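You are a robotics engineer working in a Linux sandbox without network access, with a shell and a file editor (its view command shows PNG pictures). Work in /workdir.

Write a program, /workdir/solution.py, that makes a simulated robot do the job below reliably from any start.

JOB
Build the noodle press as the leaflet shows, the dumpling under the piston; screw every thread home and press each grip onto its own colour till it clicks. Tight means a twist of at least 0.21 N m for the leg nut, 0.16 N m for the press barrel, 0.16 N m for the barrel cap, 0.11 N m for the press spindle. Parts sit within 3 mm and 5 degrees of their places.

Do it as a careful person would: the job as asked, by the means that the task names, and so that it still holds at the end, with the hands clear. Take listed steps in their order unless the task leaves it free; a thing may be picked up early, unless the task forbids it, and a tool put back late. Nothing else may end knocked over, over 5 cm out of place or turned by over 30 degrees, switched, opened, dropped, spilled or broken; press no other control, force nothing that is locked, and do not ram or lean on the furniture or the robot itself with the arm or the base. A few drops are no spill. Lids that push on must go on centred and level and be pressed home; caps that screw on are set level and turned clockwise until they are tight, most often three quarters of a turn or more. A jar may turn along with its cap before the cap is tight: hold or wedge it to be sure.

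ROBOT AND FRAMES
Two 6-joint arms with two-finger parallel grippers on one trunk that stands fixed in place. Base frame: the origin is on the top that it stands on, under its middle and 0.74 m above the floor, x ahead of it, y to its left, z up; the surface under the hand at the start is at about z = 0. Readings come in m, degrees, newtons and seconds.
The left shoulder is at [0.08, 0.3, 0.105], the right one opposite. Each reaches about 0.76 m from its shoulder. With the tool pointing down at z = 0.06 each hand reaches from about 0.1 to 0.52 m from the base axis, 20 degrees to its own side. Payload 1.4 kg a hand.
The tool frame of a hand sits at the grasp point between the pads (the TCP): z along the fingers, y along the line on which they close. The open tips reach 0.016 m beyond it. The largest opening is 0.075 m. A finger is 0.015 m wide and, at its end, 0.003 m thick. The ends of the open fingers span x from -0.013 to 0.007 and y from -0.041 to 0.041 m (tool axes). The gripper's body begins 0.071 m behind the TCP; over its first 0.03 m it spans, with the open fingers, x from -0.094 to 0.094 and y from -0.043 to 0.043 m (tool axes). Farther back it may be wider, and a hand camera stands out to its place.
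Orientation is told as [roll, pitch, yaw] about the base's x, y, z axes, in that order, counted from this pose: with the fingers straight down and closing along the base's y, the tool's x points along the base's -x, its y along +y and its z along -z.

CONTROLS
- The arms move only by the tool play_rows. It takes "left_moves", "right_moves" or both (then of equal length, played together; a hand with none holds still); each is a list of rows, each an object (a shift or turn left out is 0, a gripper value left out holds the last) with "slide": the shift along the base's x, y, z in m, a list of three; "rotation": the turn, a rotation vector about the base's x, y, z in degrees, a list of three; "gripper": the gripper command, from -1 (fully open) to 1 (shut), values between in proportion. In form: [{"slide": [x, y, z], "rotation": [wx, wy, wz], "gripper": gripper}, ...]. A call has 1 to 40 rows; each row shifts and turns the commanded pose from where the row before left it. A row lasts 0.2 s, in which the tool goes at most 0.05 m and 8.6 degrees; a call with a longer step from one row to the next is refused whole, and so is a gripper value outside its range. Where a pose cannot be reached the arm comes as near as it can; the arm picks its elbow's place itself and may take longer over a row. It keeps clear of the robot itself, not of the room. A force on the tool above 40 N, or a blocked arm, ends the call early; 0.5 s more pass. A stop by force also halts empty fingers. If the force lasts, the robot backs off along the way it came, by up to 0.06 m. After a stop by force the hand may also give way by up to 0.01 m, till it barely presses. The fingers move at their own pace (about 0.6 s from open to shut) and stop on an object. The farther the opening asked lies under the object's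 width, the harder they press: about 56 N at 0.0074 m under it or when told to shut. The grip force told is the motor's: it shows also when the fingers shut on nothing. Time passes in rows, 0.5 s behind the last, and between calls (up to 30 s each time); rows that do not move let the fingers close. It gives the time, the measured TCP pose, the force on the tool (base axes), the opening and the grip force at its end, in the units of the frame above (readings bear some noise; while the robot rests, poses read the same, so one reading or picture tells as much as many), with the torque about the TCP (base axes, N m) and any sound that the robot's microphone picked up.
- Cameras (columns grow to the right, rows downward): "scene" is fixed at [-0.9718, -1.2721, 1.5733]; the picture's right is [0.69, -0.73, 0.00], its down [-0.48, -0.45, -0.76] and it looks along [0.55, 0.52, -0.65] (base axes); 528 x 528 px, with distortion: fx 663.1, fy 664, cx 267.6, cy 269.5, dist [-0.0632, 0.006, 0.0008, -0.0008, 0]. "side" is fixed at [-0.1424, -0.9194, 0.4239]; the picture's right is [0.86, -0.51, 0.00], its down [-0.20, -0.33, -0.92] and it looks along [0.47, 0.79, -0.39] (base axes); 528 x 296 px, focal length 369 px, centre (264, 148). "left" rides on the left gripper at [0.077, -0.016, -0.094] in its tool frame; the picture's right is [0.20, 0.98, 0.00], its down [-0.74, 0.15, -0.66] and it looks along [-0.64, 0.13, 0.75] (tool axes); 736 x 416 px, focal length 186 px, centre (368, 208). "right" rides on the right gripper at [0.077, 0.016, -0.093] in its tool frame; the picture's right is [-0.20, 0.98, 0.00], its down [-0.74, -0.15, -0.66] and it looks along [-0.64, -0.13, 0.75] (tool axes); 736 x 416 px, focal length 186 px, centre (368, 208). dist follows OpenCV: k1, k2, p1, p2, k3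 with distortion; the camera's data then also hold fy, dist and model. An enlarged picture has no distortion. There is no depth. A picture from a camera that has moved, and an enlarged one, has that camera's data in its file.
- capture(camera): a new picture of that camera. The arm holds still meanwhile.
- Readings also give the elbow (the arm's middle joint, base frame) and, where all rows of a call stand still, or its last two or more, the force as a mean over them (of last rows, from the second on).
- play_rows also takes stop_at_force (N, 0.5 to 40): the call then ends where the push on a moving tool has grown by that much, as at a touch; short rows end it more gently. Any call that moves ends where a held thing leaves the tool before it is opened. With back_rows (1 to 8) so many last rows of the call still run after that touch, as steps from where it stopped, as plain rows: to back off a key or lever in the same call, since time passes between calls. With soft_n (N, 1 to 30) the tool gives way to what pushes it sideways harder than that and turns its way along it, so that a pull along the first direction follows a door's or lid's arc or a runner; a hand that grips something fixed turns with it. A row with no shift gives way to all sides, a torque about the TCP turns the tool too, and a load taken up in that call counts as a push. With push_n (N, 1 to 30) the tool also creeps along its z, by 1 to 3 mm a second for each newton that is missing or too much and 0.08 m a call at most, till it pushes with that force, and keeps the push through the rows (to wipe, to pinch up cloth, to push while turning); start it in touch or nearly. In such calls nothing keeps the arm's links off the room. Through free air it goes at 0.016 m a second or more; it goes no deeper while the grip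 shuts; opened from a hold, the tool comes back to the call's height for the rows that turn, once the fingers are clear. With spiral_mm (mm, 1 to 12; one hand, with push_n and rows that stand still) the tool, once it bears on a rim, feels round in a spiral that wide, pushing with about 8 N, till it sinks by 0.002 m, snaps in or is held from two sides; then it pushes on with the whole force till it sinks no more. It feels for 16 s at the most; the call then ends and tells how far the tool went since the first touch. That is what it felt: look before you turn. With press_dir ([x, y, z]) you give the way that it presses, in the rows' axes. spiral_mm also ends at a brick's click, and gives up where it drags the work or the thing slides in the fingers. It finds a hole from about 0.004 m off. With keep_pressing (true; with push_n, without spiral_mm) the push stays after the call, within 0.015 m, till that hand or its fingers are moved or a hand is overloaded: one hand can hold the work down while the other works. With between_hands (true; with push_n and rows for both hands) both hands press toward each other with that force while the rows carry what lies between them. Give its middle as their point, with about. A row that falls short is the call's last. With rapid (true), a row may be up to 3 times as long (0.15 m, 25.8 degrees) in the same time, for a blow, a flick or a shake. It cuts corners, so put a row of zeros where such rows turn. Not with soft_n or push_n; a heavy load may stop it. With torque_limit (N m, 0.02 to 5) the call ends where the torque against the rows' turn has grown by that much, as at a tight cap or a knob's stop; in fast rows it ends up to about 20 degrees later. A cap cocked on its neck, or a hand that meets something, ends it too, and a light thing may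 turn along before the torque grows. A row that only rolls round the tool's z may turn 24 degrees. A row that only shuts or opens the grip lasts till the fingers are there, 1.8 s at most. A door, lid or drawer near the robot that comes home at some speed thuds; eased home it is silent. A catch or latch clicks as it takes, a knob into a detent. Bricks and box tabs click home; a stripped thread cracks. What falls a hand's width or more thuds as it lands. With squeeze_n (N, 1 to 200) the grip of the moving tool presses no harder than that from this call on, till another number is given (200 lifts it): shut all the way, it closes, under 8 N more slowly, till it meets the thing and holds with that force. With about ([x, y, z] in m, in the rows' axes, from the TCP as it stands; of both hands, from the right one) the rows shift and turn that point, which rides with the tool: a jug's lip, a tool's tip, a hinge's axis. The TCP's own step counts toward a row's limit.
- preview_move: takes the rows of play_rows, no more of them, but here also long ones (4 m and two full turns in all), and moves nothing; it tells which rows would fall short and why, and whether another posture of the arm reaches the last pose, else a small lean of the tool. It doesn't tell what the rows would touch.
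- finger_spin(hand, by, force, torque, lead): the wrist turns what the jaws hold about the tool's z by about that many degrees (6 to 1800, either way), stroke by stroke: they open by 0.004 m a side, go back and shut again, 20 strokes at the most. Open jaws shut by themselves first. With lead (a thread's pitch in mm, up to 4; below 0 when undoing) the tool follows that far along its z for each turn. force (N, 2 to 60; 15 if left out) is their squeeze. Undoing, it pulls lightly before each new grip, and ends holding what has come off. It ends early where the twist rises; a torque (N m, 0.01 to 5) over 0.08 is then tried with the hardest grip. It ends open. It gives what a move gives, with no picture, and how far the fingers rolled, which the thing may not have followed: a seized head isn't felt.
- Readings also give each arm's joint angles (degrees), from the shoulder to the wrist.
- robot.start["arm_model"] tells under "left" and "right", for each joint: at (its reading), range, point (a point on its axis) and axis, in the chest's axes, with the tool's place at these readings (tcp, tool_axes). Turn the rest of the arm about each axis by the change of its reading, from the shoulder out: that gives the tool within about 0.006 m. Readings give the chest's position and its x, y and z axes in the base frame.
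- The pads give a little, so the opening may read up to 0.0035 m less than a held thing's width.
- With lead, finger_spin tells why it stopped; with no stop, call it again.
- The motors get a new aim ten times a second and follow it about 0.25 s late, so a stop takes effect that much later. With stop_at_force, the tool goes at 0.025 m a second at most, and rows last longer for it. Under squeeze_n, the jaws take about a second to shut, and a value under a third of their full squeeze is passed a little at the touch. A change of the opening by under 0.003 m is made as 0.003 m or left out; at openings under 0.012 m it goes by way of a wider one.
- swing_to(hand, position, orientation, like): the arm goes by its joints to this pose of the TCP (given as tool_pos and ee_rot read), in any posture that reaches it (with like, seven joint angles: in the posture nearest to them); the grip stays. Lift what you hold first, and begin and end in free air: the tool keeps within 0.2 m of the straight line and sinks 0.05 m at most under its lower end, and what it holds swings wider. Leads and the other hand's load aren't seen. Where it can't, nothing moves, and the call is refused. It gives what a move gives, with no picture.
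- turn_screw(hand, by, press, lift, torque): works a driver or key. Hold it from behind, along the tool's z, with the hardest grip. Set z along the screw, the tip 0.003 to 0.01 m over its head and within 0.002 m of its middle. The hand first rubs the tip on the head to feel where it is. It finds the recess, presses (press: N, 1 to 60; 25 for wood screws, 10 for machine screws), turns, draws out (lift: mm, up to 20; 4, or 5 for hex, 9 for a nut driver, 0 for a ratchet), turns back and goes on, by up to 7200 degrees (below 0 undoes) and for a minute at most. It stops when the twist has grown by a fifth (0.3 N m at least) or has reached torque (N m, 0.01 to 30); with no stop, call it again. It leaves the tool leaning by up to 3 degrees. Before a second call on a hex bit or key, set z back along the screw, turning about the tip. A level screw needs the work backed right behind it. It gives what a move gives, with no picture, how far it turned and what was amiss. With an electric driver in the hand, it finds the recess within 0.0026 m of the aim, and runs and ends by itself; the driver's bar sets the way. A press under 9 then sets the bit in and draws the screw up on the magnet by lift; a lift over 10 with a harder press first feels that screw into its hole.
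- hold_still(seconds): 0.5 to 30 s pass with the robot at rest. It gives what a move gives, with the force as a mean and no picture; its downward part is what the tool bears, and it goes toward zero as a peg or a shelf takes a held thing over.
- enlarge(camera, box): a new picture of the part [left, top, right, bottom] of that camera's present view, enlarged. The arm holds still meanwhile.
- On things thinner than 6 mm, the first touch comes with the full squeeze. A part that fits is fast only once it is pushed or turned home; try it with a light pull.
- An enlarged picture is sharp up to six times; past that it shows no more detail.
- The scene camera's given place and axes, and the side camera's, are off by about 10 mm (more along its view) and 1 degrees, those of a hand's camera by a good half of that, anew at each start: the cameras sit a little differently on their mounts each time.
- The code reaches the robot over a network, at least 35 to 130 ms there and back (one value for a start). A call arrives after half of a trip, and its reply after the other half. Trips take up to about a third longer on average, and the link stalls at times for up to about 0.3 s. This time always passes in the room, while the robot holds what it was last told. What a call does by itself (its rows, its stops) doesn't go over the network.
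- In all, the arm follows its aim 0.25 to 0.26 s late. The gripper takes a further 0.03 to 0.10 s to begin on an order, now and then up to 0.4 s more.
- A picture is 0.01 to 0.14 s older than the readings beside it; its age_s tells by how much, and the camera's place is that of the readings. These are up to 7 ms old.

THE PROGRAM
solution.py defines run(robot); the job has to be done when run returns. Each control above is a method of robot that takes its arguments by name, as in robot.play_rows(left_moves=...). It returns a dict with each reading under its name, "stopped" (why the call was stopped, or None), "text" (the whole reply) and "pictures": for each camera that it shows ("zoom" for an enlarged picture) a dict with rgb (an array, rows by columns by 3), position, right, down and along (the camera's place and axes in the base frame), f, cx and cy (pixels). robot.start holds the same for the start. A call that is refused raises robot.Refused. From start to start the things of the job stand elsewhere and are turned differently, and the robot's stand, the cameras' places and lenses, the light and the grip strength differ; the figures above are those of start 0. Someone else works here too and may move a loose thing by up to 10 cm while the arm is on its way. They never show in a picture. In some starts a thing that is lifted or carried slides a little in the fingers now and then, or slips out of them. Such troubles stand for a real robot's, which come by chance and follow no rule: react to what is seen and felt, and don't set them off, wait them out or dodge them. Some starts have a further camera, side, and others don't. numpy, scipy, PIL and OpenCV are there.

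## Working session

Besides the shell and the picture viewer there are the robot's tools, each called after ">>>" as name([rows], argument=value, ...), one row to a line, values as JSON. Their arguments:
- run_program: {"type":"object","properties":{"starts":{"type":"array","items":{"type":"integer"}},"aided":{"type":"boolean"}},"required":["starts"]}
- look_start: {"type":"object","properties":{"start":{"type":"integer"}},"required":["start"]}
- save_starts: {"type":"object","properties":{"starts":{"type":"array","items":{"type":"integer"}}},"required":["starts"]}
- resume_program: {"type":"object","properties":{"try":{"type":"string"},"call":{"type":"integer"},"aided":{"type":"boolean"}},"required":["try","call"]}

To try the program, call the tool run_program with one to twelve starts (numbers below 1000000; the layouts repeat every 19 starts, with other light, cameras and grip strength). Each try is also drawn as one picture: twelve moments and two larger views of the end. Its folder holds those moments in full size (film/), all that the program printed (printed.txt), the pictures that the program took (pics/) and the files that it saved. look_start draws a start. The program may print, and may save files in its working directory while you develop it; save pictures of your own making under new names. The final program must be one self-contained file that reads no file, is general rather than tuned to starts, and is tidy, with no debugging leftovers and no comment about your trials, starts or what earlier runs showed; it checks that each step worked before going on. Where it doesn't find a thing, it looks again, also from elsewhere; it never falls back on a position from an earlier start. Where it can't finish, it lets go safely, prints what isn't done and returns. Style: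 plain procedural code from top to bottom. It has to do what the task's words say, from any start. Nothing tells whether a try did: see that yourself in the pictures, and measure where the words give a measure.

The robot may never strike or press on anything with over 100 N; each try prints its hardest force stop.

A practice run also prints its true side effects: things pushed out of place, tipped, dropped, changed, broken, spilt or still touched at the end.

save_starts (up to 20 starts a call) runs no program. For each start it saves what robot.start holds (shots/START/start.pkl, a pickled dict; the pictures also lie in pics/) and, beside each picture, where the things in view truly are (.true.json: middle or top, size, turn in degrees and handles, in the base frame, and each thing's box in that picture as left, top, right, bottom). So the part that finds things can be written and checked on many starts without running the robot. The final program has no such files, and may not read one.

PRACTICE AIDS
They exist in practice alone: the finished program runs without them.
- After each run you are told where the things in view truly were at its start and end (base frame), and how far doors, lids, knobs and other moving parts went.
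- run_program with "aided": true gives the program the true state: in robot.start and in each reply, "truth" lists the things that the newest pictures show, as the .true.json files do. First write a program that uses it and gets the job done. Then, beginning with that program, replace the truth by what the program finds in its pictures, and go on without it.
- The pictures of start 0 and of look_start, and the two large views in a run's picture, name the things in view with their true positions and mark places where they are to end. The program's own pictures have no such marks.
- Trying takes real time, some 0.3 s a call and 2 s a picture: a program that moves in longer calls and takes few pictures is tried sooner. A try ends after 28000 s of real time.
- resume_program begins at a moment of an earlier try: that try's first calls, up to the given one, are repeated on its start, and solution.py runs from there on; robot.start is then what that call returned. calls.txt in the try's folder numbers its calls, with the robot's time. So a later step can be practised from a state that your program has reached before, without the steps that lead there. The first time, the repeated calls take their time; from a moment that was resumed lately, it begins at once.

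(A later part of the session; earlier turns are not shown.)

```bash
cd /workdir; cat src/p5_motion.py; cat dev/harness.py dev/steps.py
```

```text
# ---------------------------------------------------------------- moving

TRAVEL_ROOM = 0.018
rig = {}


class Trouble(Exception):
    """A step did not go as planned."""


def read_tool(reply, side):
    axes = Rotation.from_euler("xyz", reply[side + "_ee_rot"], degrees=True).as_matrix()
    return pose(reply[side + "_tool_pos"] - ROOT[side], axes) @ DOWNWARD


def note_reading(reply):
    for side in SIDES:
        arms[side]["read"] = read_tool(reply, side)
        arms[side]["gap"] = reply[side + "_finger_gap"]
        arms[side]["force"] = np.array(reply[side + "_wrist_force"])
        arms[side]["twist"] = reply[side + "_ft_torque"][2]
        note_joints(side, solve_chain(arms[side]["read"]))


def order(control, **arguments):
    """Calls one of the robot's controls, and notices when a part has left a hand."""
    reply = getattr(rig["robot"], control)(**arguments)
    if "left_tool_pos" in reply:
        note_reading(reply)
        for side in SIDES:
            for name in held_by(side):
                if arms[side]["gap"] < 0.35 * arms[side]["held width"]:
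                    lose(name)
                    raise Trouble("it slipped out of the hand")
    return reply


def lose(name):
    """Forgets a part, but for where it was last."""
    rig["last seen"][name] = where(name)
    del parts[name]


def held_by(side):
    return [name for name in parts if belief["parent"][name] == side]


def rows_along(tools):
    return [{"slide": (last[:3, 3] - first[:3, 3]).tolist(),
             "rotation": (turn_vector(last[:3, :3] @ first[:3, :3].T) / DEG).tolist()} for first, last in zip(tools, tools[1:])]


def rows_through(side, tools, pace):
    """Rows along a fine path of read poses, at that share of the full speed, easing in and out."""
    tools = np.concatenate([arms[side]["read"][None], tools])
    steps = twist_of(inverse(tools[:-1]) @ tools[1:])
    efforts = np.r_[0, np.cumsum(np.maximum(length(steps[:, :3]) / 0.048, length(steps[:, 3:]) / (8.3 * DEG)) + 1e-9)]
    count = int(np.ceil(efforts[-1] / pace + (1 if efforts[-1] > 0.6 * pace else 0)))
    shares = np.r_[0.5, np.ones(count - 2), 0.5] if count > 1 else np.ones(1)
    marks = np.interp(np.cumsum(shares) / shares.sum() * efforts[-1], efforts, np.arange(len(tools)))
    indices = np.minimum(marks.astype(int), len(steps) - 1)
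    return rows_along([tools[0], *tools[indices] @ nudge((marks - indices)[:, None] * steps[indices])])


def grip_row(gap):
    return {"gripper": float(np.clip(1 - 2 * gap / WIDEST, -1, 1))}


def play(side, joints, pace=1.0, rest=1, gap=None, **options):
    """Sets the fingers' gap, if given, and sends the arm through these joint readings; tells why it was stopped."""
    tools = chain(np.atleast_2d(joints))[:, 6]
    if np.isnan(tools).any():
        return "out of reach"
    rows = ([] if gap is None else [grip_row(gap)]) + rows_through(side, tools, pace) + [{"slide": [0, 0, 0]}] * rest
    for first in range(0, len(rows), 40):
        stopped = order("play_rows", **{side + "_moves": rows[first:first + 40]}, rapid=bool(pace > 1), **options)["stopped"]
        if stopped:
            return stopped
    return None


def slide_to(side, tool, pace=0.5, **options):
    """Takes the tool straight to a true pose."""
    return play(side, joints_for(side, between(where(side), tool, np.linspace(0, 1, 13)[1:])), pace, **options)


def read_way(side, way):
    """A true direction as the arm's readings count it."""
    here, there = chain(joints_for(side, pose(np.outer([0, 0.004], way)) @ where(side)))[:, 6, :3, 3]
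    return np.nan_to_num((there - here) / length(there - here), nan=0.0).tolist()


def push(side, way, force, seconds, **options):
    """Feels its way along a direction till it bears with that force."""
    rows = [{"slide": [0, 0, 0]}] * min(40, round(seconds / 0.2))
    return order("play_rows", **{side + "_moves": rows}, push_n=force, press_dir=read_way(side, way), **options)


def set_gap(side, gap, **options):
    return order("play_rows", **{side + "_moves": [grip_row(gap)]}, **options)


def clearance(side, joints, gap, load=None, skip=()):
    """The least distance between the arm, with a load of balls in its tool's frame, and anything else."""
    reachable = joint_room(joints) > 0
    result = np.full(reachable.shape, -1.0)
    if not reachable.any():
        return result
    balls = arm_balls(side, joints[reachable], gap, links=(3, 2, 1))
    hand = len(hand_balls(gap))
    if load is not None:
        balls = np.concatenate([moved_balls(true_chain(side, joints[reachable])[:, 6], load), balls], axis=1)
        hand += len(load)
    centres, radii = balls[..., :3], balls[..., 3]
    wall = where("leaflet")[0, 3] + 0.19 if "leaflet" in parts else 0.45 + 0.55 * centres[..., 2]
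    gaps = np.minimum(centres[..., 2] - rig["floor"], wall - centres[..., 0])
    for name, model in parts.items():
        if name not in skip and belief["parent"][name] != side:
            frame = where(name)
            near = length(centres - apply(frame, model["middle"])) < model["radius"] + radii + 0.035
            if near.any():
                gaps[near] = np.minimum(gaps[near], distance_to(model, apply(inverse(frame), centres[near])))
    other = arm_balls(OTHER[side], arms[OTHER[side]]["joints"], arms[OTHER[side]]["gap"])
    other = other[other[:, 3] > 0.004]
    for ball in other[(length(other[:, None, :3] - centres[:, ::8].reshape(-1, 3)) < 0.2).any(axis=1)]:
        gaps = np.minimum(gaps, length(centres - ball[:3]) - ball[3] - 0.02)
    own = true_chain(side, joints[reachable])
    for link, link_balls in ((0, ARM_BALLS[0]), (1, ARM_BALLS[1][:3])):
        for ball in np.moveaxis(moved_balls(own[:, link], link_balls), 1, 0):
            gaps[:, :hand] = np.minimum(gaps[:, :hand], length(centres[:, :hand] - ball[:, None, :3]) - ball[:, 3:])
    result[reachable] = np.minimum((gaps - radii).min(axis=1), 0.035)
    return result


def permitted(side, tools, gap):
    """Whether the robot, which keeps clear of itself by its own rules, lets the hand go to these poses."""
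    near_body = length(tools[:, None, :2, 3] - [ROOT[side][:2], (0, 0)]).min() < 0.21
    if not near_body:
        return True
    if abs(arms[side]["gap"] - gap) > 2 * MM and not held_by(side):
        set_gap(side, gap, squeeze_n=200)
    goals = joints_for(side, tools)
    joints = np.vstack([np.linspace(arms[side]["joints"], goals[0], 8), goals[1:]])
    text = order("preview_move", **{side + "_moves": rows_along(chain(joints)[:, 6])})["text"]
    refused = re.search(r"fall short: row ([\d, ]+)", text)
    return not refused or max(map(int, re.findall(r"\d+", refused.group(1)))) < 7


def load_balls(name, in_hand):
    samples = np.vstack(parts[name]["edges"])[::8, :3]
    points = apply(in_hand, np.vstack([parts[name]["corners"][::2], samples]))
    return np.c_[points, np.zeros(len(points))]


def load_of(side):
    return load_balls(held_by(side)[0], belief["value"][held_by(side)[0]]) if held_by(side) else None


def joint_line(first, last):
    return np.linspace(first, last, 2 + int(length((last - first) * [1, 1, 1, 0.6, 0.6, 0.4]) / 0.025))


def plan_way(side, goal):
    """Corners, in joint readings, of a free way to the goal; None where none is found."""
    start, gap, load = arms[side]["joints"], arms[side]["gap"], load_of(side)
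    ends = np.array([start, goal])
    slack = clearance(side, np.clip(ends, JOINT_LOW + 1e-3, JOINT_HIGH - 1e-3), gap, load) - MM

    def free(first, last):
        joints = np.clip(joint_line(first, last), JOINT_LOW + 1e-3, JOINT_HIGH - 1e-3)
        needed = np.minimum(TRAVEL_ROOM, (slack + 0.03 * length(joints[:, None] - ends)).min(axis=1))
        return all((clearance(side, joints[some], gap, load) >= needed[some]).all()
                   for some in (slice(None, None, 5), slice(None)))

    if free(start, goal):
        return [start, goal]
    vias = start + (goal - start) * chance.uniform(-0.1, 1.1, (500, 1))
    vias += (chance.normal(size=(500, 6)) * [0.25, 0.35, 0.35, 0.4, 0.3, 0.3] + [0, -0.3, -0.1, 0, 0, 0]) * chance.uniform(0.2, 1.5, (500, 1))
    vias = vias[(joint_room(vias) > 4 * DEG) & (clearance(side, vias, gap, load) > TRAVEL_ROOM + 0.005)]
    vias = vias[np.argsort(length(vias - start) + length(vias - goal))]
    from_start, to_goal = [], []
    for via in vias[:120]:
        leaves, arrives = free(start, via), free(via, goal)
        if leaves and arrives:
            return [start, via, goal]
        pairs = [(via, late) for late in to_goal] if leaves else [(early, via) for early in from_start] if arrives else []
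        for early, late in pairs[:4]:
            if free(early, late):
                return [start, early, late, goal]
        (from_start if leaves else to_goal if arrives else []).append(via)
    return None


def travel(side, goal):
    """Takes the arm around all known things to these joint readings; tells whether it arrived."""
    corners = plan_way(side, goal)
    if corners is None:
        return False
    for first, last in zip(corners, corners[1:]):
        if play(side, joint_line(first, last)[1:], 0.75 if held_by(side) else 1.0, rest=0):
            return False
    return length(arms[side]["joints"] - goal) < 6 * DEG
import sys, time, pickle, traceback, os
from dbg import *
import eng
H={'n':0,'log':[],'truth':{},'t0':time.time(),'verbose':False,'last':None}
_order=eng.order
def order(control,**kw):
    t=time.time()
    H['n']+=1
    try: r=_order(control,**kw)
    except Trouble: print('   [%d] TROUBLE in order'%H['n']); raise
    H['wait']=H.get('wait',0)+time.time()-t
    if r.get('truth'): H['truth']=r['truth']
    d={k:v for k,v in r.items() if k not in('pictures',)}
    d['pictures']={c:{a:b for a,b in p.items() if a!='rgb'} for c,p in r.get('pictures',{}).items()}
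    H['log'].append((H['n'],control,kw,d))
    if 'left_tool_pos' in r: H['last']=r
    extra=[l for l in r.get('text','').split('\n') if l and not l.startswith(('left_','right_','chest','t:','left joints','right joints','truth'))] if control not in('capture','enlarge','preview_move') else []
    if extra: print('   [%d] %s'%(H['n'],' | '.join(extra)[:200]))
    return r
eng.order=order
def state(): return dict(belief=belief,parts=list(parts),arms=arms,rig={k:v for k,v in rig.items() if k!='robot'},n=H['n'])
def checkpoint(label):
    pickle.dump(state(),open('ck_%d.pkl'%H['n'],'wb'))
    print('== [%d] %s  sim %.0f real %.0f (waiting %.0f)'%(H['n'],label,H['last']['t'] if H['last'] else 0,time.time()-H['t0'],H.get('wait',0)))
def restore(run,n,robot=None):
    import glob
    s=pickle.load(open(glob.glob(f'/workdir/runs/{run}*/ck_{n}.pkl')[0],'rb'))
    belief.update(s['belief']); parts.clear(); parts.update({k:SHAPES[kind_of(k)] for k in s['parts']})
    for k in SIDES: arms[k].clear(); arms[k].update(s['arms'][k])
    rig.update(s['rig']); rig['robot']=robot; H['n']=s['n']
    rig.setdefault('last seen',{}); rig.setdefault('mat',np.zeros((0,3)))
    if 'mount 1' not in parts:
        add_part("pole", pose(-ROOT["left"]), FIXED, "left root")
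        for number, side in enumerate(SIDES, 1): add_part(f"mount {number}", raised(-ROOT[side][2]), FIXED, side + " root")
def dump(): pickle.dump(H['log'],open('log.pkl','wb'))
def gauge(tr):
    """world <- truth transform from matched parts"""
    A=[];B=[]
    for n in('base','dish','plate','barrel','cap','spindle','die','piston'):
        if n in parts and n in tr: A.append(tr[n][:2,3]); B.append(where(n)[:2,3])
    A=np.array(A);B=np.array(B)
    k=length(A-B-(A-B)[0])<.04; A=A[k];B=B[k]
    a=A-A.mean(0);b=B-B.mean(0); ang=np.arctan2((a[:,0]*b[:,1]-a[:,1]*b[:,0]).sum(),(a*b).sum()+1e-9)
    return pose([*B.mean(0),0])@spin(2,ang)@pose([*-A.mean(0),0])
def compare(truth):
    tr=truth_poses(truth); G=gauge(tr); print('  gauge',mmdeg(twist_of(G))[[0,1,5]],end=' '); errs=[]
    for n,T in tr.items():
        c=[m for m in parts if kind_of(m)==kind_of(n)]; T=G@T
        if not c: continue
        ax=SHAPES[kind_of(n)]['middle']*[0,0,1]; mid=apply(T,ax); m=min(c,key=lambda m:length(apply(where(m),ax)-mid)); d=(apply(where(m),ax)-mid)/MM
        if length(d)>4: print('OFF',n,d.round(0),end='; ')
        else: errs.append(length(d))
    print('median %.1f'%np.median(errs),'missing:',[n for n in LOOSE_PARTS+('leaflet','spindle') if n not in parts])
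def guard(work):
    def run(robot):
        try: work(robot)
        except Exception: traceback.print_exc(file=sys.stdout)
        finally: checkpoint('end'); dump()
    return run
def save(pic,name,**kw): cv2.imwrite(name+'.png',overlay(pic,**kw)[:,:,::-1])
PICS=[]
_track_all=eng.track_all
def track_all(picture,first=()):
    r=_track_all(picture,first)
    if H.get('show'):
        print('   [%d] '%H['n']+' '.join('%s %.2f'%(k,v) for k,v in r.items() if v is not None and (k in first or not first)))
        save(picture,'o%04d'%H['n'])
        pickle.dump((state(),{'rgb':picture['rgb'],'f':picture['f'],'cx':picture['centre'][0]+.5,'cy':picture['centre'][1]+.5},picture['side']),open('s%04d.pkl'%H['n'],'wb'))
    return r
eng.track_all=track_all
def tell(label,side,name=None,frame=None):
    r=H['last']
    print('[%d] t%.0f %s'%(H['n'],r['t'],label),'F',np.round(r.get(side+'_mean force',r[side+'_wrist_force']),1),'T',np.round(r[side+'_ft_torque'],2),'gap %.1f/%.0fN'%(r[side+'_finger_gap']/MM,r[side+'_finger_force']),'' if name is None else mmdeg(miss_of(name,frame)).round(1))
def truth_of(word):
    return [(t['centre'],t['yaw'],t['tilt'],t['foot_top_z']) for t in H['truth'] if word in t['name']]

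def snapshot(path):
    s,shot,side=pickle.load(open(path,'rb'))
    belief.update(s['belief']); parts.clear(); parts.update({k:SHAPES[kind_of(k)] for k in s['parts']})
    for k in SIDES: arms[k].clear(); arms[k].update(s['arms'][k])
    rig.update(s['rig']); return prepare(side,shot)
from harness import *
def turn_about(side,axis,angle,pace=.5,sink=0,rest=0,**o):
    s=np.linspace(0,1,3+int(abs(angle)/(4*DEG)))[1:]
    tools=axis@raised(-sink*s)@spin(2,-angle*s)@inverse(axis)@where(side)
    if o.get('push_n'): o['press_dir']=read_way(side,-UP)
    return play(side,joints_for(side,tools),pace,rest=rest,**o)
def sweep_limit(side,axis,sign,room=4*DEG):
    a=np.arange(0,260,4)*DEG
    ok=joint_room(joints_for(side,axis@spin(2,sign*a)@inverse(axis)@where(side)))>room
    ok[:3]=True
    return a[np.argmin(ok)-1] if not ok.all() else a[-1]
def watch(side,target,size=.03,dist=(.16,.26),elev=(2,25)):
    c=np.vstack([viewpoints(side,target,dist,elev) for _ in range(4)])
    eyes=(true_chain(side,c)[:,6]@belief['value'][side+' camera'])[:,:3,3]
    hands=true_chain(side,c)[:,6,:3,3]
    ok=np.array([not (hidden_by_robot(side,e,target[None])[0]) for e in eyes])&(length((hands-target)[:,:2])>.13)
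    c=c[ok]; eyes=eyes[ok]
    print('watch choices',len(c))
    for k in np.argsort((eyes[:,2]-target[2])/length(eyes-target))[:5]:
        if travel(side,c[k]): return True
def peek(side,target,size,label=None,track=True):
    pic=close_up(side,target+size*np.vstack([np.eye(3),-np.eye(3)]),1.0)
    if track: _track_all(pic)
    save(pic,'o%04d'%H['n']); return pic
from harness import _track_all
def rows_of(tools,last):
    rows=[]
    for T in tools:
        rows.append({'slide':(T[:3,3]-last[:3,3]).tolist(),'rotation':(turn_vector(T[:3,:3]@last[:3,:3].T)/DEG).tolist()}); last=T
    return rows
def about(side,S,grasp,a0,a1,step,rest=0,sink=0,**o):
    n=int(np.ceil(abs(a1-a0)/step)); a=np.linspace(a0,a1,n+1)[1:]
    tools=chain(joints_for(side,S@raised(-sink*np.linspace(0,1,n+1)[1:])@spin(2,a)@grasp))[:,6]
    rows=rows_of(tools,arms[side]['read'])+[{'slide':[0,0,0]}]*rest
    if o.get('push_n'): o['press_dir']=read_way(side,-UP)
    if step>8.4*DEG: o['rapid']=True
    return eng.order('play_rows',**{side+'_moves':rows},**o)['stopped']
def angle_now(side,S,grasp,near):
    h=heading(inverse(S)@where(side)@inverse(grasp)); return near+(h-near+np.pi)%(2*np.pi)-np.pi
def span(side,S,grasp,room=5*DEG):
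    a=np.arange(-400,400,2)*DEG; q=joints_for(side,S@spin(2,a)@grasp); ok=joint_room(q)>room
    now=angle_now(side,S,grasp,0); k=np.argmin(abs(a-now)); ok[k-3:k+4]=True
    lo=k
    while lo>0 and ok[lo-1]: lo-=1
    hi=k
    while hi<len(a)-1 and ok[hi+1]: hi+=1
    return a[lo],now,a[hi]
def screw(side,name,holder,seat,tight=True,most=30):
    S=lambda: where(holder)@seat
    grasp=inverse(belief['value'][name])
    sweep=free_sweeps(side,name,grasp,arms[side]['gap']+.008)[0]
    done,st=wind(side,name,max(sweep,10*DEG),1,torque_limit=.2); tell('first %.0f of %.0f'%(done/DEG,sweep/DEG),side,name,S())
    attach(name,holder); set_gap(side,arms[side]['gap']+.012)
    doubt(name,spread(1,1,1,2)); doubt('base',spread(.4,0,0,.2))
    if 'leg' in holder: doubt(holder,spread(.1,.1,.5,1))
    note_coaxial(name,holder,seat)
    total=done
    for k in range(most):
        t=H['last']['t']; c=time.process_time()
        if k%2==0 or st: inspect(side,holder,name,around=corners_of(name))
        plan=plan_stroke(side,name)
        swing_back(side,name,plan); m=mmdeg(miss_of(side,where(name)@plan['grasp'])).round(1)
        if st and miss_of(name,S())[2]<2.5*MM or st and not tight:
            if not tight: return plan
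            ok=tighten(side,name,plan); tell('tight %s'%ok,side,name,S())
            if ok: break
            st=None; continue
        done,st=wind(side,name,plan['sweep'],2.4,gap=0,squeeze_n=LIGHT_SQUEEZE,torque_limit=.13); total+=done
        r=H['last']
        print('[%d] tilt%.0f %.0f/%.0f sum %.0f %.1fs F'%(H['n'],lean(plan['grasp']@DOWNWARD)/DEG,done/DEG,plan['sweep']/DEG,total/DEG,r['t']-t),r[side+'_wrist_force'],r[side+'_ft_torque'][2],mmdeg(miss_of(name,S()))[:3].round(1),'hand',m[:3],[(t[1],t[2],t[3][0]) for t in truth_of(kind_of(name)) if length(t[0]-middle_of(name))<.04])
        if st: set_gap(side,open_gap(plan['width']))
    else: return
    attach(name,side); let_go(side,name,holder); inspect(side,name); tell('free',side,name,S())
_take=eng.take
def take(name,plan):
    print('[%d] take'%H['n'],name,plan['side'],'cost %.2f placing %.2f tilt %.0f'%(plan['cost'],plan['placing'],lean(plan['grasp']@DOWNWARD)/DEG)); _take(name,plan)
eng.take=take
def put(name,holder,seat0,**kw):
    side,seat=bring(name,holder,seat0@likenesses('nut' if name=='spindle' else name)); n=H['n']
    ok=enter(side,name,holder,seat)
    tell('entered after %d calls'%(H['n']-n),side,name,where(holder)@seat); assert ok
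    lower(side,name,where(holder)@seat@raised(ENTRIES[kind_of(name)][1]*MM)); tell('low',side,name,where(holder)@seat)
    if kind_of(name) in THREADS: screw(side,name,holder,seat,**kw)
    else: let_go(side,name,holder); doubt(name,spread(1,5,2,1)); inspect(side,name); tell('free',side,name,where(holder)@seat); print(truth_of(kind_of(name)))
    checkpoint(name)
```

```bash
cd /workdir; cat src/p6_finding.py
```

```text
# ---------------------------------------------------------------- looking and finding

LOOSE_PARTS = ("base", "rack", "plate", "dish", "barrel", "cap", "die", "piston", "dumpling",
               "nut 1", "nut 2", "nut 3", "red grip", "green grip")
FIRST_LOOKS = ((38, 0.24, 0.21, 14, 0), (0, 0.24, 0.21, 14, 0), (60, 0.19, 0.17, 6, 15), (20, 0.33, 0.2, 16, 50))
WIDE = {"f": 186, "centre": np.array([367.5, 207.5]), "size": np.array([736, 416])}
LEAFLET_PLACES = np.stack(np.meshgrid(np.arange(0.42, 0.66, 0.008), np.arange(-0.5, 0.5, 0.008), 0), axis=-1).reshape(-1, 3)


def photograph(side):
    shot = order("capture", camera=side)["pictures"][side]
    if "table" not in arms[side]:
        arms[side]["table"] = table_colour(side, shot)
    return prepare(side, shot)


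def close_up(side, points, margin=1.25):
    """An enlarged picture that holds these world points; None where they are out of view."""
    seen = apply(inverse(where(side + " camera")), points)
    pixels = np.clip(pixels_of(WIDE, seen[seen[:, 2] > 0.02]), -40, WIDE["size"] + 40)
    if not inside(WIDE, pixels).any():
        return None
    low, high = pixels.min(axis=0), pixels.max(axis=0)
    half = WIDE["size"] / 2 * np.clip(margin * ((high - low) / WIDE["size"]).max(), 1 / 6, 0.9)
    centre = np.clip((low + high) / 2, half, WIDE["size"] - half)
    box = [int(value) for value in np.r_[centre - half, centre + half]]
    return prepare(side, order("enlarge", camera=side, box=box)["pictures"]["zoom"])


def corners_of(name):
    return apply(where(name), parts[name]["corners"])


def ground_under(side, f, centre, pixels, height=0.0):
    """Where the rays through these pixels meet a level plane; far away for those that don't."""
    camera = where(side + " camera")
    rays = np.concatenate([(pixels - centre) / f, np.ones(pixels.shape[:-1] + (1,))], axis=-1) @ camera[:3, :3].T
    return camera[:3, 3] + rays * (camera[2, 3] - height) / np.maximum(-rays[..., 2:], 0.05)


def in_work_area(points):
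    return (points[..., 0] > -0.1) & (points[..., 0] < 0.68) & (np.abs(points[..., 1]) < 0.8)


def coarse_pixels(rgb):
    rows, columns = np.mgrid[2:rgb.shape[0]:4, 2:rgb.shape[1]:4]
    return np.dstack([columns, rows])


def table_colour(side, shot):
    pixels = coarse_pixels(shot["rgb"]).reshape(-1, 2)
    ground = ground_under(side, shot["f"], np.array([shot["cx"], shot["cy"]]), pixels)
    colours = hues(shot["rgb"])[pixels[:, 1], pixels[:, 0]]
    colours = colours[(ground[:, 0] > 0.1) & (ground[:, 0] < 0.45) & (np.abs(ground[:, 1]) < 0.45)]
    return np.median(colours[colours[:, 2] > np.percentile(colours[:, 2], 90) - 0.6], axis=0)


def open_view(picture, skip=()):
    """The pixels that show neither the robot nor a known part."""
    side, pixels = picture["side"], coarse_pixels(picture["rgb"])
    ground = ground_under(side, picture["f"], picture["centre"], pixels.reshape(-1, 2), -0.002)
    eye = where(side + " camera")[:3, 3]
    covered = hidden_by_robot(side, eye, ground) | hidden_by_parts(eye, ground, skip)
    covered = cv2.resize(covered.reshape(pixels.shape[:2]).astype(np.uint8), picture["size"], interpolation=cv2.INTER_NEAREST)
    return cv2.dilate(covered, np.ones((5, 5))) == 0


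def silhouette(model, frame, picture):
    mask = np.zeros(picture["size"][::-1], np.uint8)
    seen = inverse(where(picture["side"] + " camera")) @ frame
    for hull in model["hulls"]:
        pixels = np.clip(pixels_of(picture, apply(seen, hull)), -4000, 4000)
        cv2.fillConvexPoly(mask, cv2.convexHull((pixels * 4).astype(np.int32)), 1, shift=2)
    return mask


def resting_poses(name, fallen):
    """The ways in which a part can lie on a level top, with the middle of the part over the origin."""
    model = SHAPES[kind_of(name)]
    tips = [90] if "grip" in name else [0]
    if fallen and name not in ("base", "rack"):
        tips = [0, 180] if name in ("plate", "dish") else [90] if name == "spindle" else [0, 90, 180]
    poses = []
    for tip in tips:
        frame = spin(0, tip * DEG) @ pose(-model["middle"])
        frame = raised(-apply(frame, model["corners"])[:, 2].min()) @ frame
        period = 360 if tip == 90 else 360 / model["repeats"] if model["repeats"] else 1
        poses += [(tip, spin(2, yaw * DEG) @ frame) for yaw in np.arange(0, period, 15)]
    return poses


def match_blob(name, picture, blob, view, fallen):
    """How well the part's outline can cover a blob of pixels, and the pose at which it does."""
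    model, side = SHAPES[kind_of(name)], picture["side"]
    moments = cv2.moments(blob, True)
    middle = np.array([moments["m10"], moments["m01"]]) / moments["m00"]
    best = (0.0, None, 0)
    for tip, frame in resting_poses(name, fallen):
        height = apply(frame, model["middle"])[2]
        ground = ground_under(side, picture["f"], picture["centre"], middle, height)
        frame, overlap = pose(ground - height * UP) @ frame, 0.0
        for _ in range(3):
            drawn = silhouette(model, frame, picture) & view
            own = cv2.moments(drawn, True)
            if not 0.4 < own["m00"] / moments["m00"] < 3:
                break
            shared = cv2.countNonZero(drawn & blob)
            overlap = shared / (own["m00"] + moments["m00"] - shared)
            best = max(best, (overlap, frame, tip), key=lambda one: one[0])
            own_middle = np.array([own["m10"], own["m01"]]) / own["m00"]
            frame = pose(ground - ground_under(side, picture["f"], picture["centre"], own_middle, height)) @ frame
    return best


def blobs_of(picture, colour, view):
    mask = picture["masks"]["warm" if colour == "red" else colour].astype(np.uint8) & view
    mask = cv2.morphologyEx(cv2.morphologyEx(mask, cv2.MORPH_CLOSE, np.ones((3, 3))), cv2.MORPH_OPEN, np.ones((3, 3)))
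    for contour in cv2.findContours(mask, cv2.RETR_EXTERNAL, cv2.CHAIN_APPROX_SIMPLE)[0]:
        ground = ground_under(picture["side"], picture["f"], picture["centre"], contour[:, 0].mean(axis=0), 0.015)
        near = length(ground - where(picture["side"] + " camera")[:3, 3]) < 0.6
        if cv2.contourArea(contour) > 25 and near and in_work_area(ground) and ("leaflet" in parts or ground[0] < 0.44):
            blob = cv2.drawContours(np.zeros_like(mask), [contour], 0, 1, -1) & view
            if picture["masks"][colour][blob > 0].mean() > 0.4:
                yield blob


def try_part(name, frame, tip, picture, fallen):
    """Fits a part that is not yet known, starting at a guessed pose, and leaves the belief as it was."""
    before = belief["cover"].copy()
    add_part(name, frame, FIXED)
    sideways = 3 + 40 * parts[name]["radius"] + deviations_of(name, picture["side"] + " camera")[:3].max() / MM
    uneven = (6, 6) if fallen else (1.5, 5) if name == "dumpling" else (0.05, 0.05)
    doubt(name, spread(sideways, *uneven, 7), frame[:3, :3].T)
    result = best_fit(name, picture, 2)
    result = result and result | {"name": name, "frame": frame, "loosened": belief["cover"]}
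    del parts[name]
    belief["cover"] = before
    return result


def adopt(results):
    """Takes in the best of the tried parts if it matches well enough."""
    best = max(filter(None, results), key=lambda result: result["match"], default=None)
    if not best or best["match"] < 0.55 or best["extent"] < 250:
        return False
    add_part(best["name"], best["frame"], FIXED)
    belief["cover"] = best["loosened"]
    absorb(*best["update"])
    return True


def spot_parts(picture, wanted, fallen=False):
    """Looks for these parts by colour and outline, and takes in those that a close-up bears out."""
    side = picture["side"]
    for colour in ("dark", "brown", "red", "brass", "green", "pale"):
        missing = [name for name in wanted if name not in parts and SHAPES[kind_of(name)]["colour"] == colour]
        view = open_view(picture).astype(np.uint8) if missing else None
        for blob in blobs_of(picture, colour, view) if missing else ():
            names = {kind_of(name): name for name in missing[::-1] if name not in parts}.values()
            guesses = [(name, *match_blob(name, picture, blob, view, fallen)) for name in names]
            guesses = [guess for guess in guesses if guess[1] > 0.45]
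            if not guesses:
                continue
            name, _, frame, _ = max(guesses, key=lambda guess: guess[1])
            zoomed = close_up(side, apply(frame, SHAPES[kind_of(name)]["corners"]), 1.5) or picture
            results = []
            for name, _, frame, tip in guesses:
                middle = pose(apply(frame, SHAPES[kind_of(name)]["middle"]))
                for yaw in (0, np.pi) if tip == 90 or name == "rack" else (0,):
                    results.append(try_part(name, middle @ spin(2, yaw) @ inverse(middle) @ frame, tip, zoomed, fallen))
            adopt(results)


def vote_for_leaflet(picture):
    """The leaflet stands where a sheet of its size is full of lines and has bare surroundings."""
    across, up = np.meshgrid(np.linspace(-0.235, 0.235, 17), np.linspace(-0.07, 1.07, 11))
    on_sheet = ((np.abs(across) < 0.21) & (up > 0) & (up < 1)).ravel()
    sheet = np.dstack([np.where(up > 0, 0.157, 0.3) * up, across, 0.266 * np.maximum(up, 0)]).reshape(-1, 3)
    seen = apply(inverse(where(picture["side"] + " camera")), LEAFLET_PLACES[:, None] + sheet)
    pixels = pixels_of(picture, seen)
    spots = spots_of(picture, pixels)
    busy = picture["distances"].min(axis=0)[spots] < 0.011 * picture["f"] / seen[..., 2]
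    shown = inside(picture, pixels) & open_view(picture)[spots]
    rig["votes"] = rig.get("votes", 0) + (shown * np.where(on_sheet, busy - 0.5, 0.4 - 1.2 * busy)).sum(axis=1)


def place_leaflet():
    if "leaflet" not in parts and np.max(rig.get("votes", 0)) > 100:
        add_part("leaflet", pose(LEAFLET_PLACES[np.argmax(rig["votes"])]), spread(6, 1, 0.5, 1))


def fill_rack(picture):
    """Finds the legs and the spindle in the rack, whichever way round the rack and the spindle's bar stand."""
    if "rack" not in parts or "spindle" in parts or rig.get("rack filled"):
        return
    zoomed = close_up(picture["side"], np.vstack([corners_of("rack"), corners_of("rack") + 0.08 * UP]), 1.1) or picture
    rack = belief["value"]["rack"]
    guesses = [(way, way @ pose([0, RACK_SLOTS[3] * MM, 6 * MM]) @ bar)
               for way in rack @ spin(2, np.array([0, np.pi])) for bar in spin(2, np.array([0, np.pi]))]
    scores = [pin_colours(zoomed, spindle) for _, spindle in guesses]
    if max(scores) > 1.0:
        way, spindle = guesses[np.argmax(scores)]
        believe("rack", way, spread(2, 0.05, 0.05, 1))
        add_part("spindle", inverse(way) @ spindle, spread(1, 0.2, 1, 2), "rack")
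        for number, y in enumerate(RACK_SLOTS[:3], 1):
            add_part(f"leg {number}", pose([0, y * MM, 6 * MM]), spread(1, 0.2, 0.3, 2), "rack")
        rig["rack filled"] = True
        track_all(zoomed, ["rack"])


def pin_colours(picture, spindle):
    """From 0 to 2: how much red and green shows where a spindle at this pose has its red and its green pin."""
    total = 0.0
    for colour, x in PIN_X.items():
        seen = apply(inverse(where(picture["side"] + " camera")) @ spindle, np.array([(x, 0, z) for z in range(62, 78)]) * MM)
        pixels = pixels_of(picture, seen)
        off = cv2.distanceTransform((~picture["masks"][colour]).astype(np.uint8), cv2.DIST_L2, 3)[spots_of(picture, pixels)]
        total += np.mean(inside(picture, pixels) & (off < 4 * MM * picture["f"] / seen[:, 2]))
    return total


def note_mat(picture):
    """Keeps the green places on the table in mind, so as to set nothing down on the mat."""
    pixels = coarse_pixels(picture["rgb"])[picture["masks"]["green"][2::4, 2::4] & open_view(picture)[2::4, 2::4]]
    ground = ground_under(picture["side"], picture["f"], picture["centre"], pixels)
    near = length(ground - where(picture["side"] + " camera")[:3, 3]) < 0.55
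    rig["mat"] = np.unique(np.vstack([rig["mat"], ground[near].round(2)]), axis=0)


def look_round(side, wanted, fallen=False):
    """One wide picture: corrects the belief and looks for what is missing."""
    picture = photograph(side)
    for name, match in track_all(picture).items():
        if match is not None and belief["parent"][name] is None and name not in ("base", "rack", "leaflet"):
            rig["misses"][name] = rig["misses"].get(name, 0) + 1 if match < 0.3 else 0
            if rig["misses"][name] > 1:
                rig["misses"][name] = 0
                lose(name)
    if "leaflet" not in parts:
        vote_for_leaflet(picture)
        place_leaflet()
    spot_parts(picture, wanted, fallen)
    fill_rack(picture)
    note_mat(picture)
    return picture


def posture(side, swing, reach, height, tilt, roll):
    """Joint readings for a tool swung inward, reaching out, tilted outward and rolled inward by so much."""
    inward = -DEG if side == "left" else DEG
    tool = pose(ROOT[side] * [1, 1, 0]) @ spin(2, swing * inward) @ pose([reach, 0, height])
    return joints_for(side, tool @ spin(1, -tilt * DEG) @ spin(2, roll * inward) @ DOWNWARD)


def park(side):
    """Swings an arm out of the other's way."""
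    home = posture(side, -60, 0.22, 0.24, 22, 0)
    return length(arms[side]["joints"] - home) < 6 * DEG or travel(side, home)


def viewpoints(side, target, distances, elevations=(35, 85)):
    """Joint readings, with room around the arm, at which its camera sees the target clear of its fingers."""
    def some(low, high):
        return chance.uniform(low, high, 5000)

    eyes = pose(target) @ spin(2, some(-np.pi, np.pi)) @ spin(1, (90 - some(*elevations)) * DEG) @ raised(some(*distances))
    cameras = eyes @ DOWNWARD @ spin(2, some(-np.pi, np.pi)) @ spin(0, -some(14, 28) * DEG) @ spin(1, some(-20, 20) * DEG)
    joints = joints_for(side, cameras @ inverse(belief["value"][side + " camera"]))
    joints = joints[joint_room(joints) > 4 * DEG][:300]
    return joints[clearance(side, joints, arms[side]["gap"], load_of(side)) > TRAVEL_ROOM + 0.007]


def glimpse_base(side):
    """Takes the base for the dark blob that fits it best, as a rough first guess."""
    picture = photograph(side)
    view = open_view(picture).astype(np.uint8)
    guesses = [match_blob("base", picture, blob, view, False)[:2] for blob in blobs_of(picture, "dark", view)
               if blob.sum() > 1500]
    overlap, frame = max(guesses, key=lambda guess: guess[0], default=(0, None))
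    return frame if overlap > 0.6 else None


def find_base():
    """Looks about until it has the base in a close view, and tells which arm saw it."""
    for view in FIRST_LOOKS:
        for side in SIDES:
            park(OTHER[side])
            rough = glimpse_base(side) if travel(side, posture(side, *view)) else None
            if rough is None:
                continue
            side = "left" if rough[1, 3] > 0 else "right"
            park(OTHER[side])
            choices = viewpoints(side, rough[:3, 3], (0.24, 0.32), (50, 85))
            if not len(choices) or not travel(side, choices[np.argmin(length(choices[:, 4:]))]):
                continue
            rough = glimpse_base(side)
            if rough is not None:
                picture = close_up(side, apply(rough, SHAPES["base"]["corners"]), 1.3)
                results = [try_part("base", rough @ spin(2, yaw * DEG), 0, picture, False) for yaw in range(0, 120, 12)]
                if adopt(results):
                    return side
    raise RuntimeError("the base was not found")


def calibrate(side):
    """Learns an arm's errors by looking at the base from postures that differ as much as they can."""
    park(OTHER[side])
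    choices = np.vstack([viewpoints(side, middle_of("base"), (0.2, 0.42), (30, 85)) for _ in range(2)])
    choices = choices[(np.abs(choices[:, 4]) < 45 * DEG) & (np.abs(choices[:, 5]) < 95 * DEG)]
    seen = []
    for number in range(8):
        if not len(choices):
            break
        if number:
            apart = length(choices[:, None] - np.array(seen)).min(axis=1)
            index = np.argmin(np.abs(apart - 0.3 * number))
        else:
            index = np.argmin(length(choices - arms[side]["joints"]) if "table" in arms[side] else length(choices[:, 4:]))
        seen.append(choices[index])
        if travel(side, choices[index]):
            wide = photograph(side)
            zoomed = close_up(side, corners_of("base"), 1.2) or wide
            for picture in (wide, zoomed):
                if number == 0:
                    doubt_arm(side)
                    doubt("base", spread(40, 0, 0, 4) * (not arms[OTHER[side]].get("calibrated")))
                track("base", picture)
            vote_for_leaflet(wide)
    arms[side]["calibrated"] = True


def well_seen(side, joints, cells):
    """Which places on the table the camera sees near, steeply and clear of the fingers at these joint readings."""
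    cameras = true_chain(side, joints)[..., 6, :, :] @ belief["value"][side + " camera"]
    seen = apply(inverse(cameras), cells)
    pixels = pixels_of(WIDE, seen)
    clear = inside(WIDE, pixels, 25) & (pixels[..., 1] < 165 + 0.5 * np.maximum(np.abs(pixels[..., 0] - 368) - 110, 0))
    return clear * np.clip((cameras[..., 2:3, 3] / length(seen) - 0.45) / 0.25, 0, 1)


def explore(wanted, centre, reach, fallen=False):
    """Looks over the table, first within that reach of the centre, till all the wanted parts are found."""
    cells = np.stack(np.meshgrid(np.arange(-0.04, 0.66, 0.04), np.arange(-0.76, 0.78, 0.04), 0), axis=-1).reshape(-1, 3)
    worth = 1 / (1 + (length(cells - centre) / reach) ** 6)
    if "leaflet" in parts:
        worth *= distance_to(parts["leaflet"], apply(inverse(where("leaflet")), cells + 0.01 * UP)) > 0
    side = "left" if centre[1] > 0 else "right"
    for _ in range(40):
        if all(name in parts for name in wanted):
            return True
        crowd = (length(cells[:, None] - cells) < 0.12) @ worth * chance.uniform(0.7, 1, len(cells))
        target = cells[np.argmax(crowd * worth * np.where((cells[:, 1] > 0) == (side == "left"), 2, 1))]
        if abs(target[1]) > 0.06 or chance.random() < 0.3:
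            side = "left" if target[1] > 0 else "right"
        park(OTHER[side])
        choices = viewpoints(side, target, (0.2, 0.4), (40, 88))
        if len(choices):
            gains = well_seen(side, choices, cells) @ worth / (1 + 0.3 * length(choices - arms[side]["joints"]))
            if travel(side, choices[np.argmax(gains)]):
                look_round(side, [name for name in wanted if fallen or name in LOOSE_PARTS], fallen)
                eye = where(side + " camera")[:3, 3]
                worth *= 1 - 0.8 * well_seen(side, arms[side]["joints"], cells) * ~hidden_by_parts(eye, cells)
        worth[length(cells - target) < 0.06] *= 0.5
    return all(name in parts for name in wanted)


def wake(robot):
    """Takes the first readings and lifts both hands above everything that stands on the table."""
    rig.update({"robot": robot, "floor": 0.1, "misses": {}, "last seen": {}, "mat": np.zeros((0, 3))})
    for side in SIDES:
        doubt_arm(side)
    note_reading(robot.start)
    add_part("pole", pose(-ROOT["left"]), FIXED, "left root")
    for number, side in enumerate(SIDES, 1):
        add_part(f"mount {number}", raised(-ROOT[side][2]), FIXED, side + " root")
    for side in SIDES:
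        swing = arms[side]["joints"][0] / DEG * (-1 if side == "left" else 1)
        play(side, joint_line(arms[side]["joints"], posture(side, swing, 0.3, 0.2, 15, 0))[1:])


def take_stock():
    """Calibrates both arms and finds every part."""
    side = find_base()
    calibrate(side)
    calibrate(OTHER[side])
    place_leaflet()
    explore(LOOSE_PARTS + ("spindle",), middle_of("base") + [0.05, 0, 0], 0.45)
    rig["floor"] = 0.0
```

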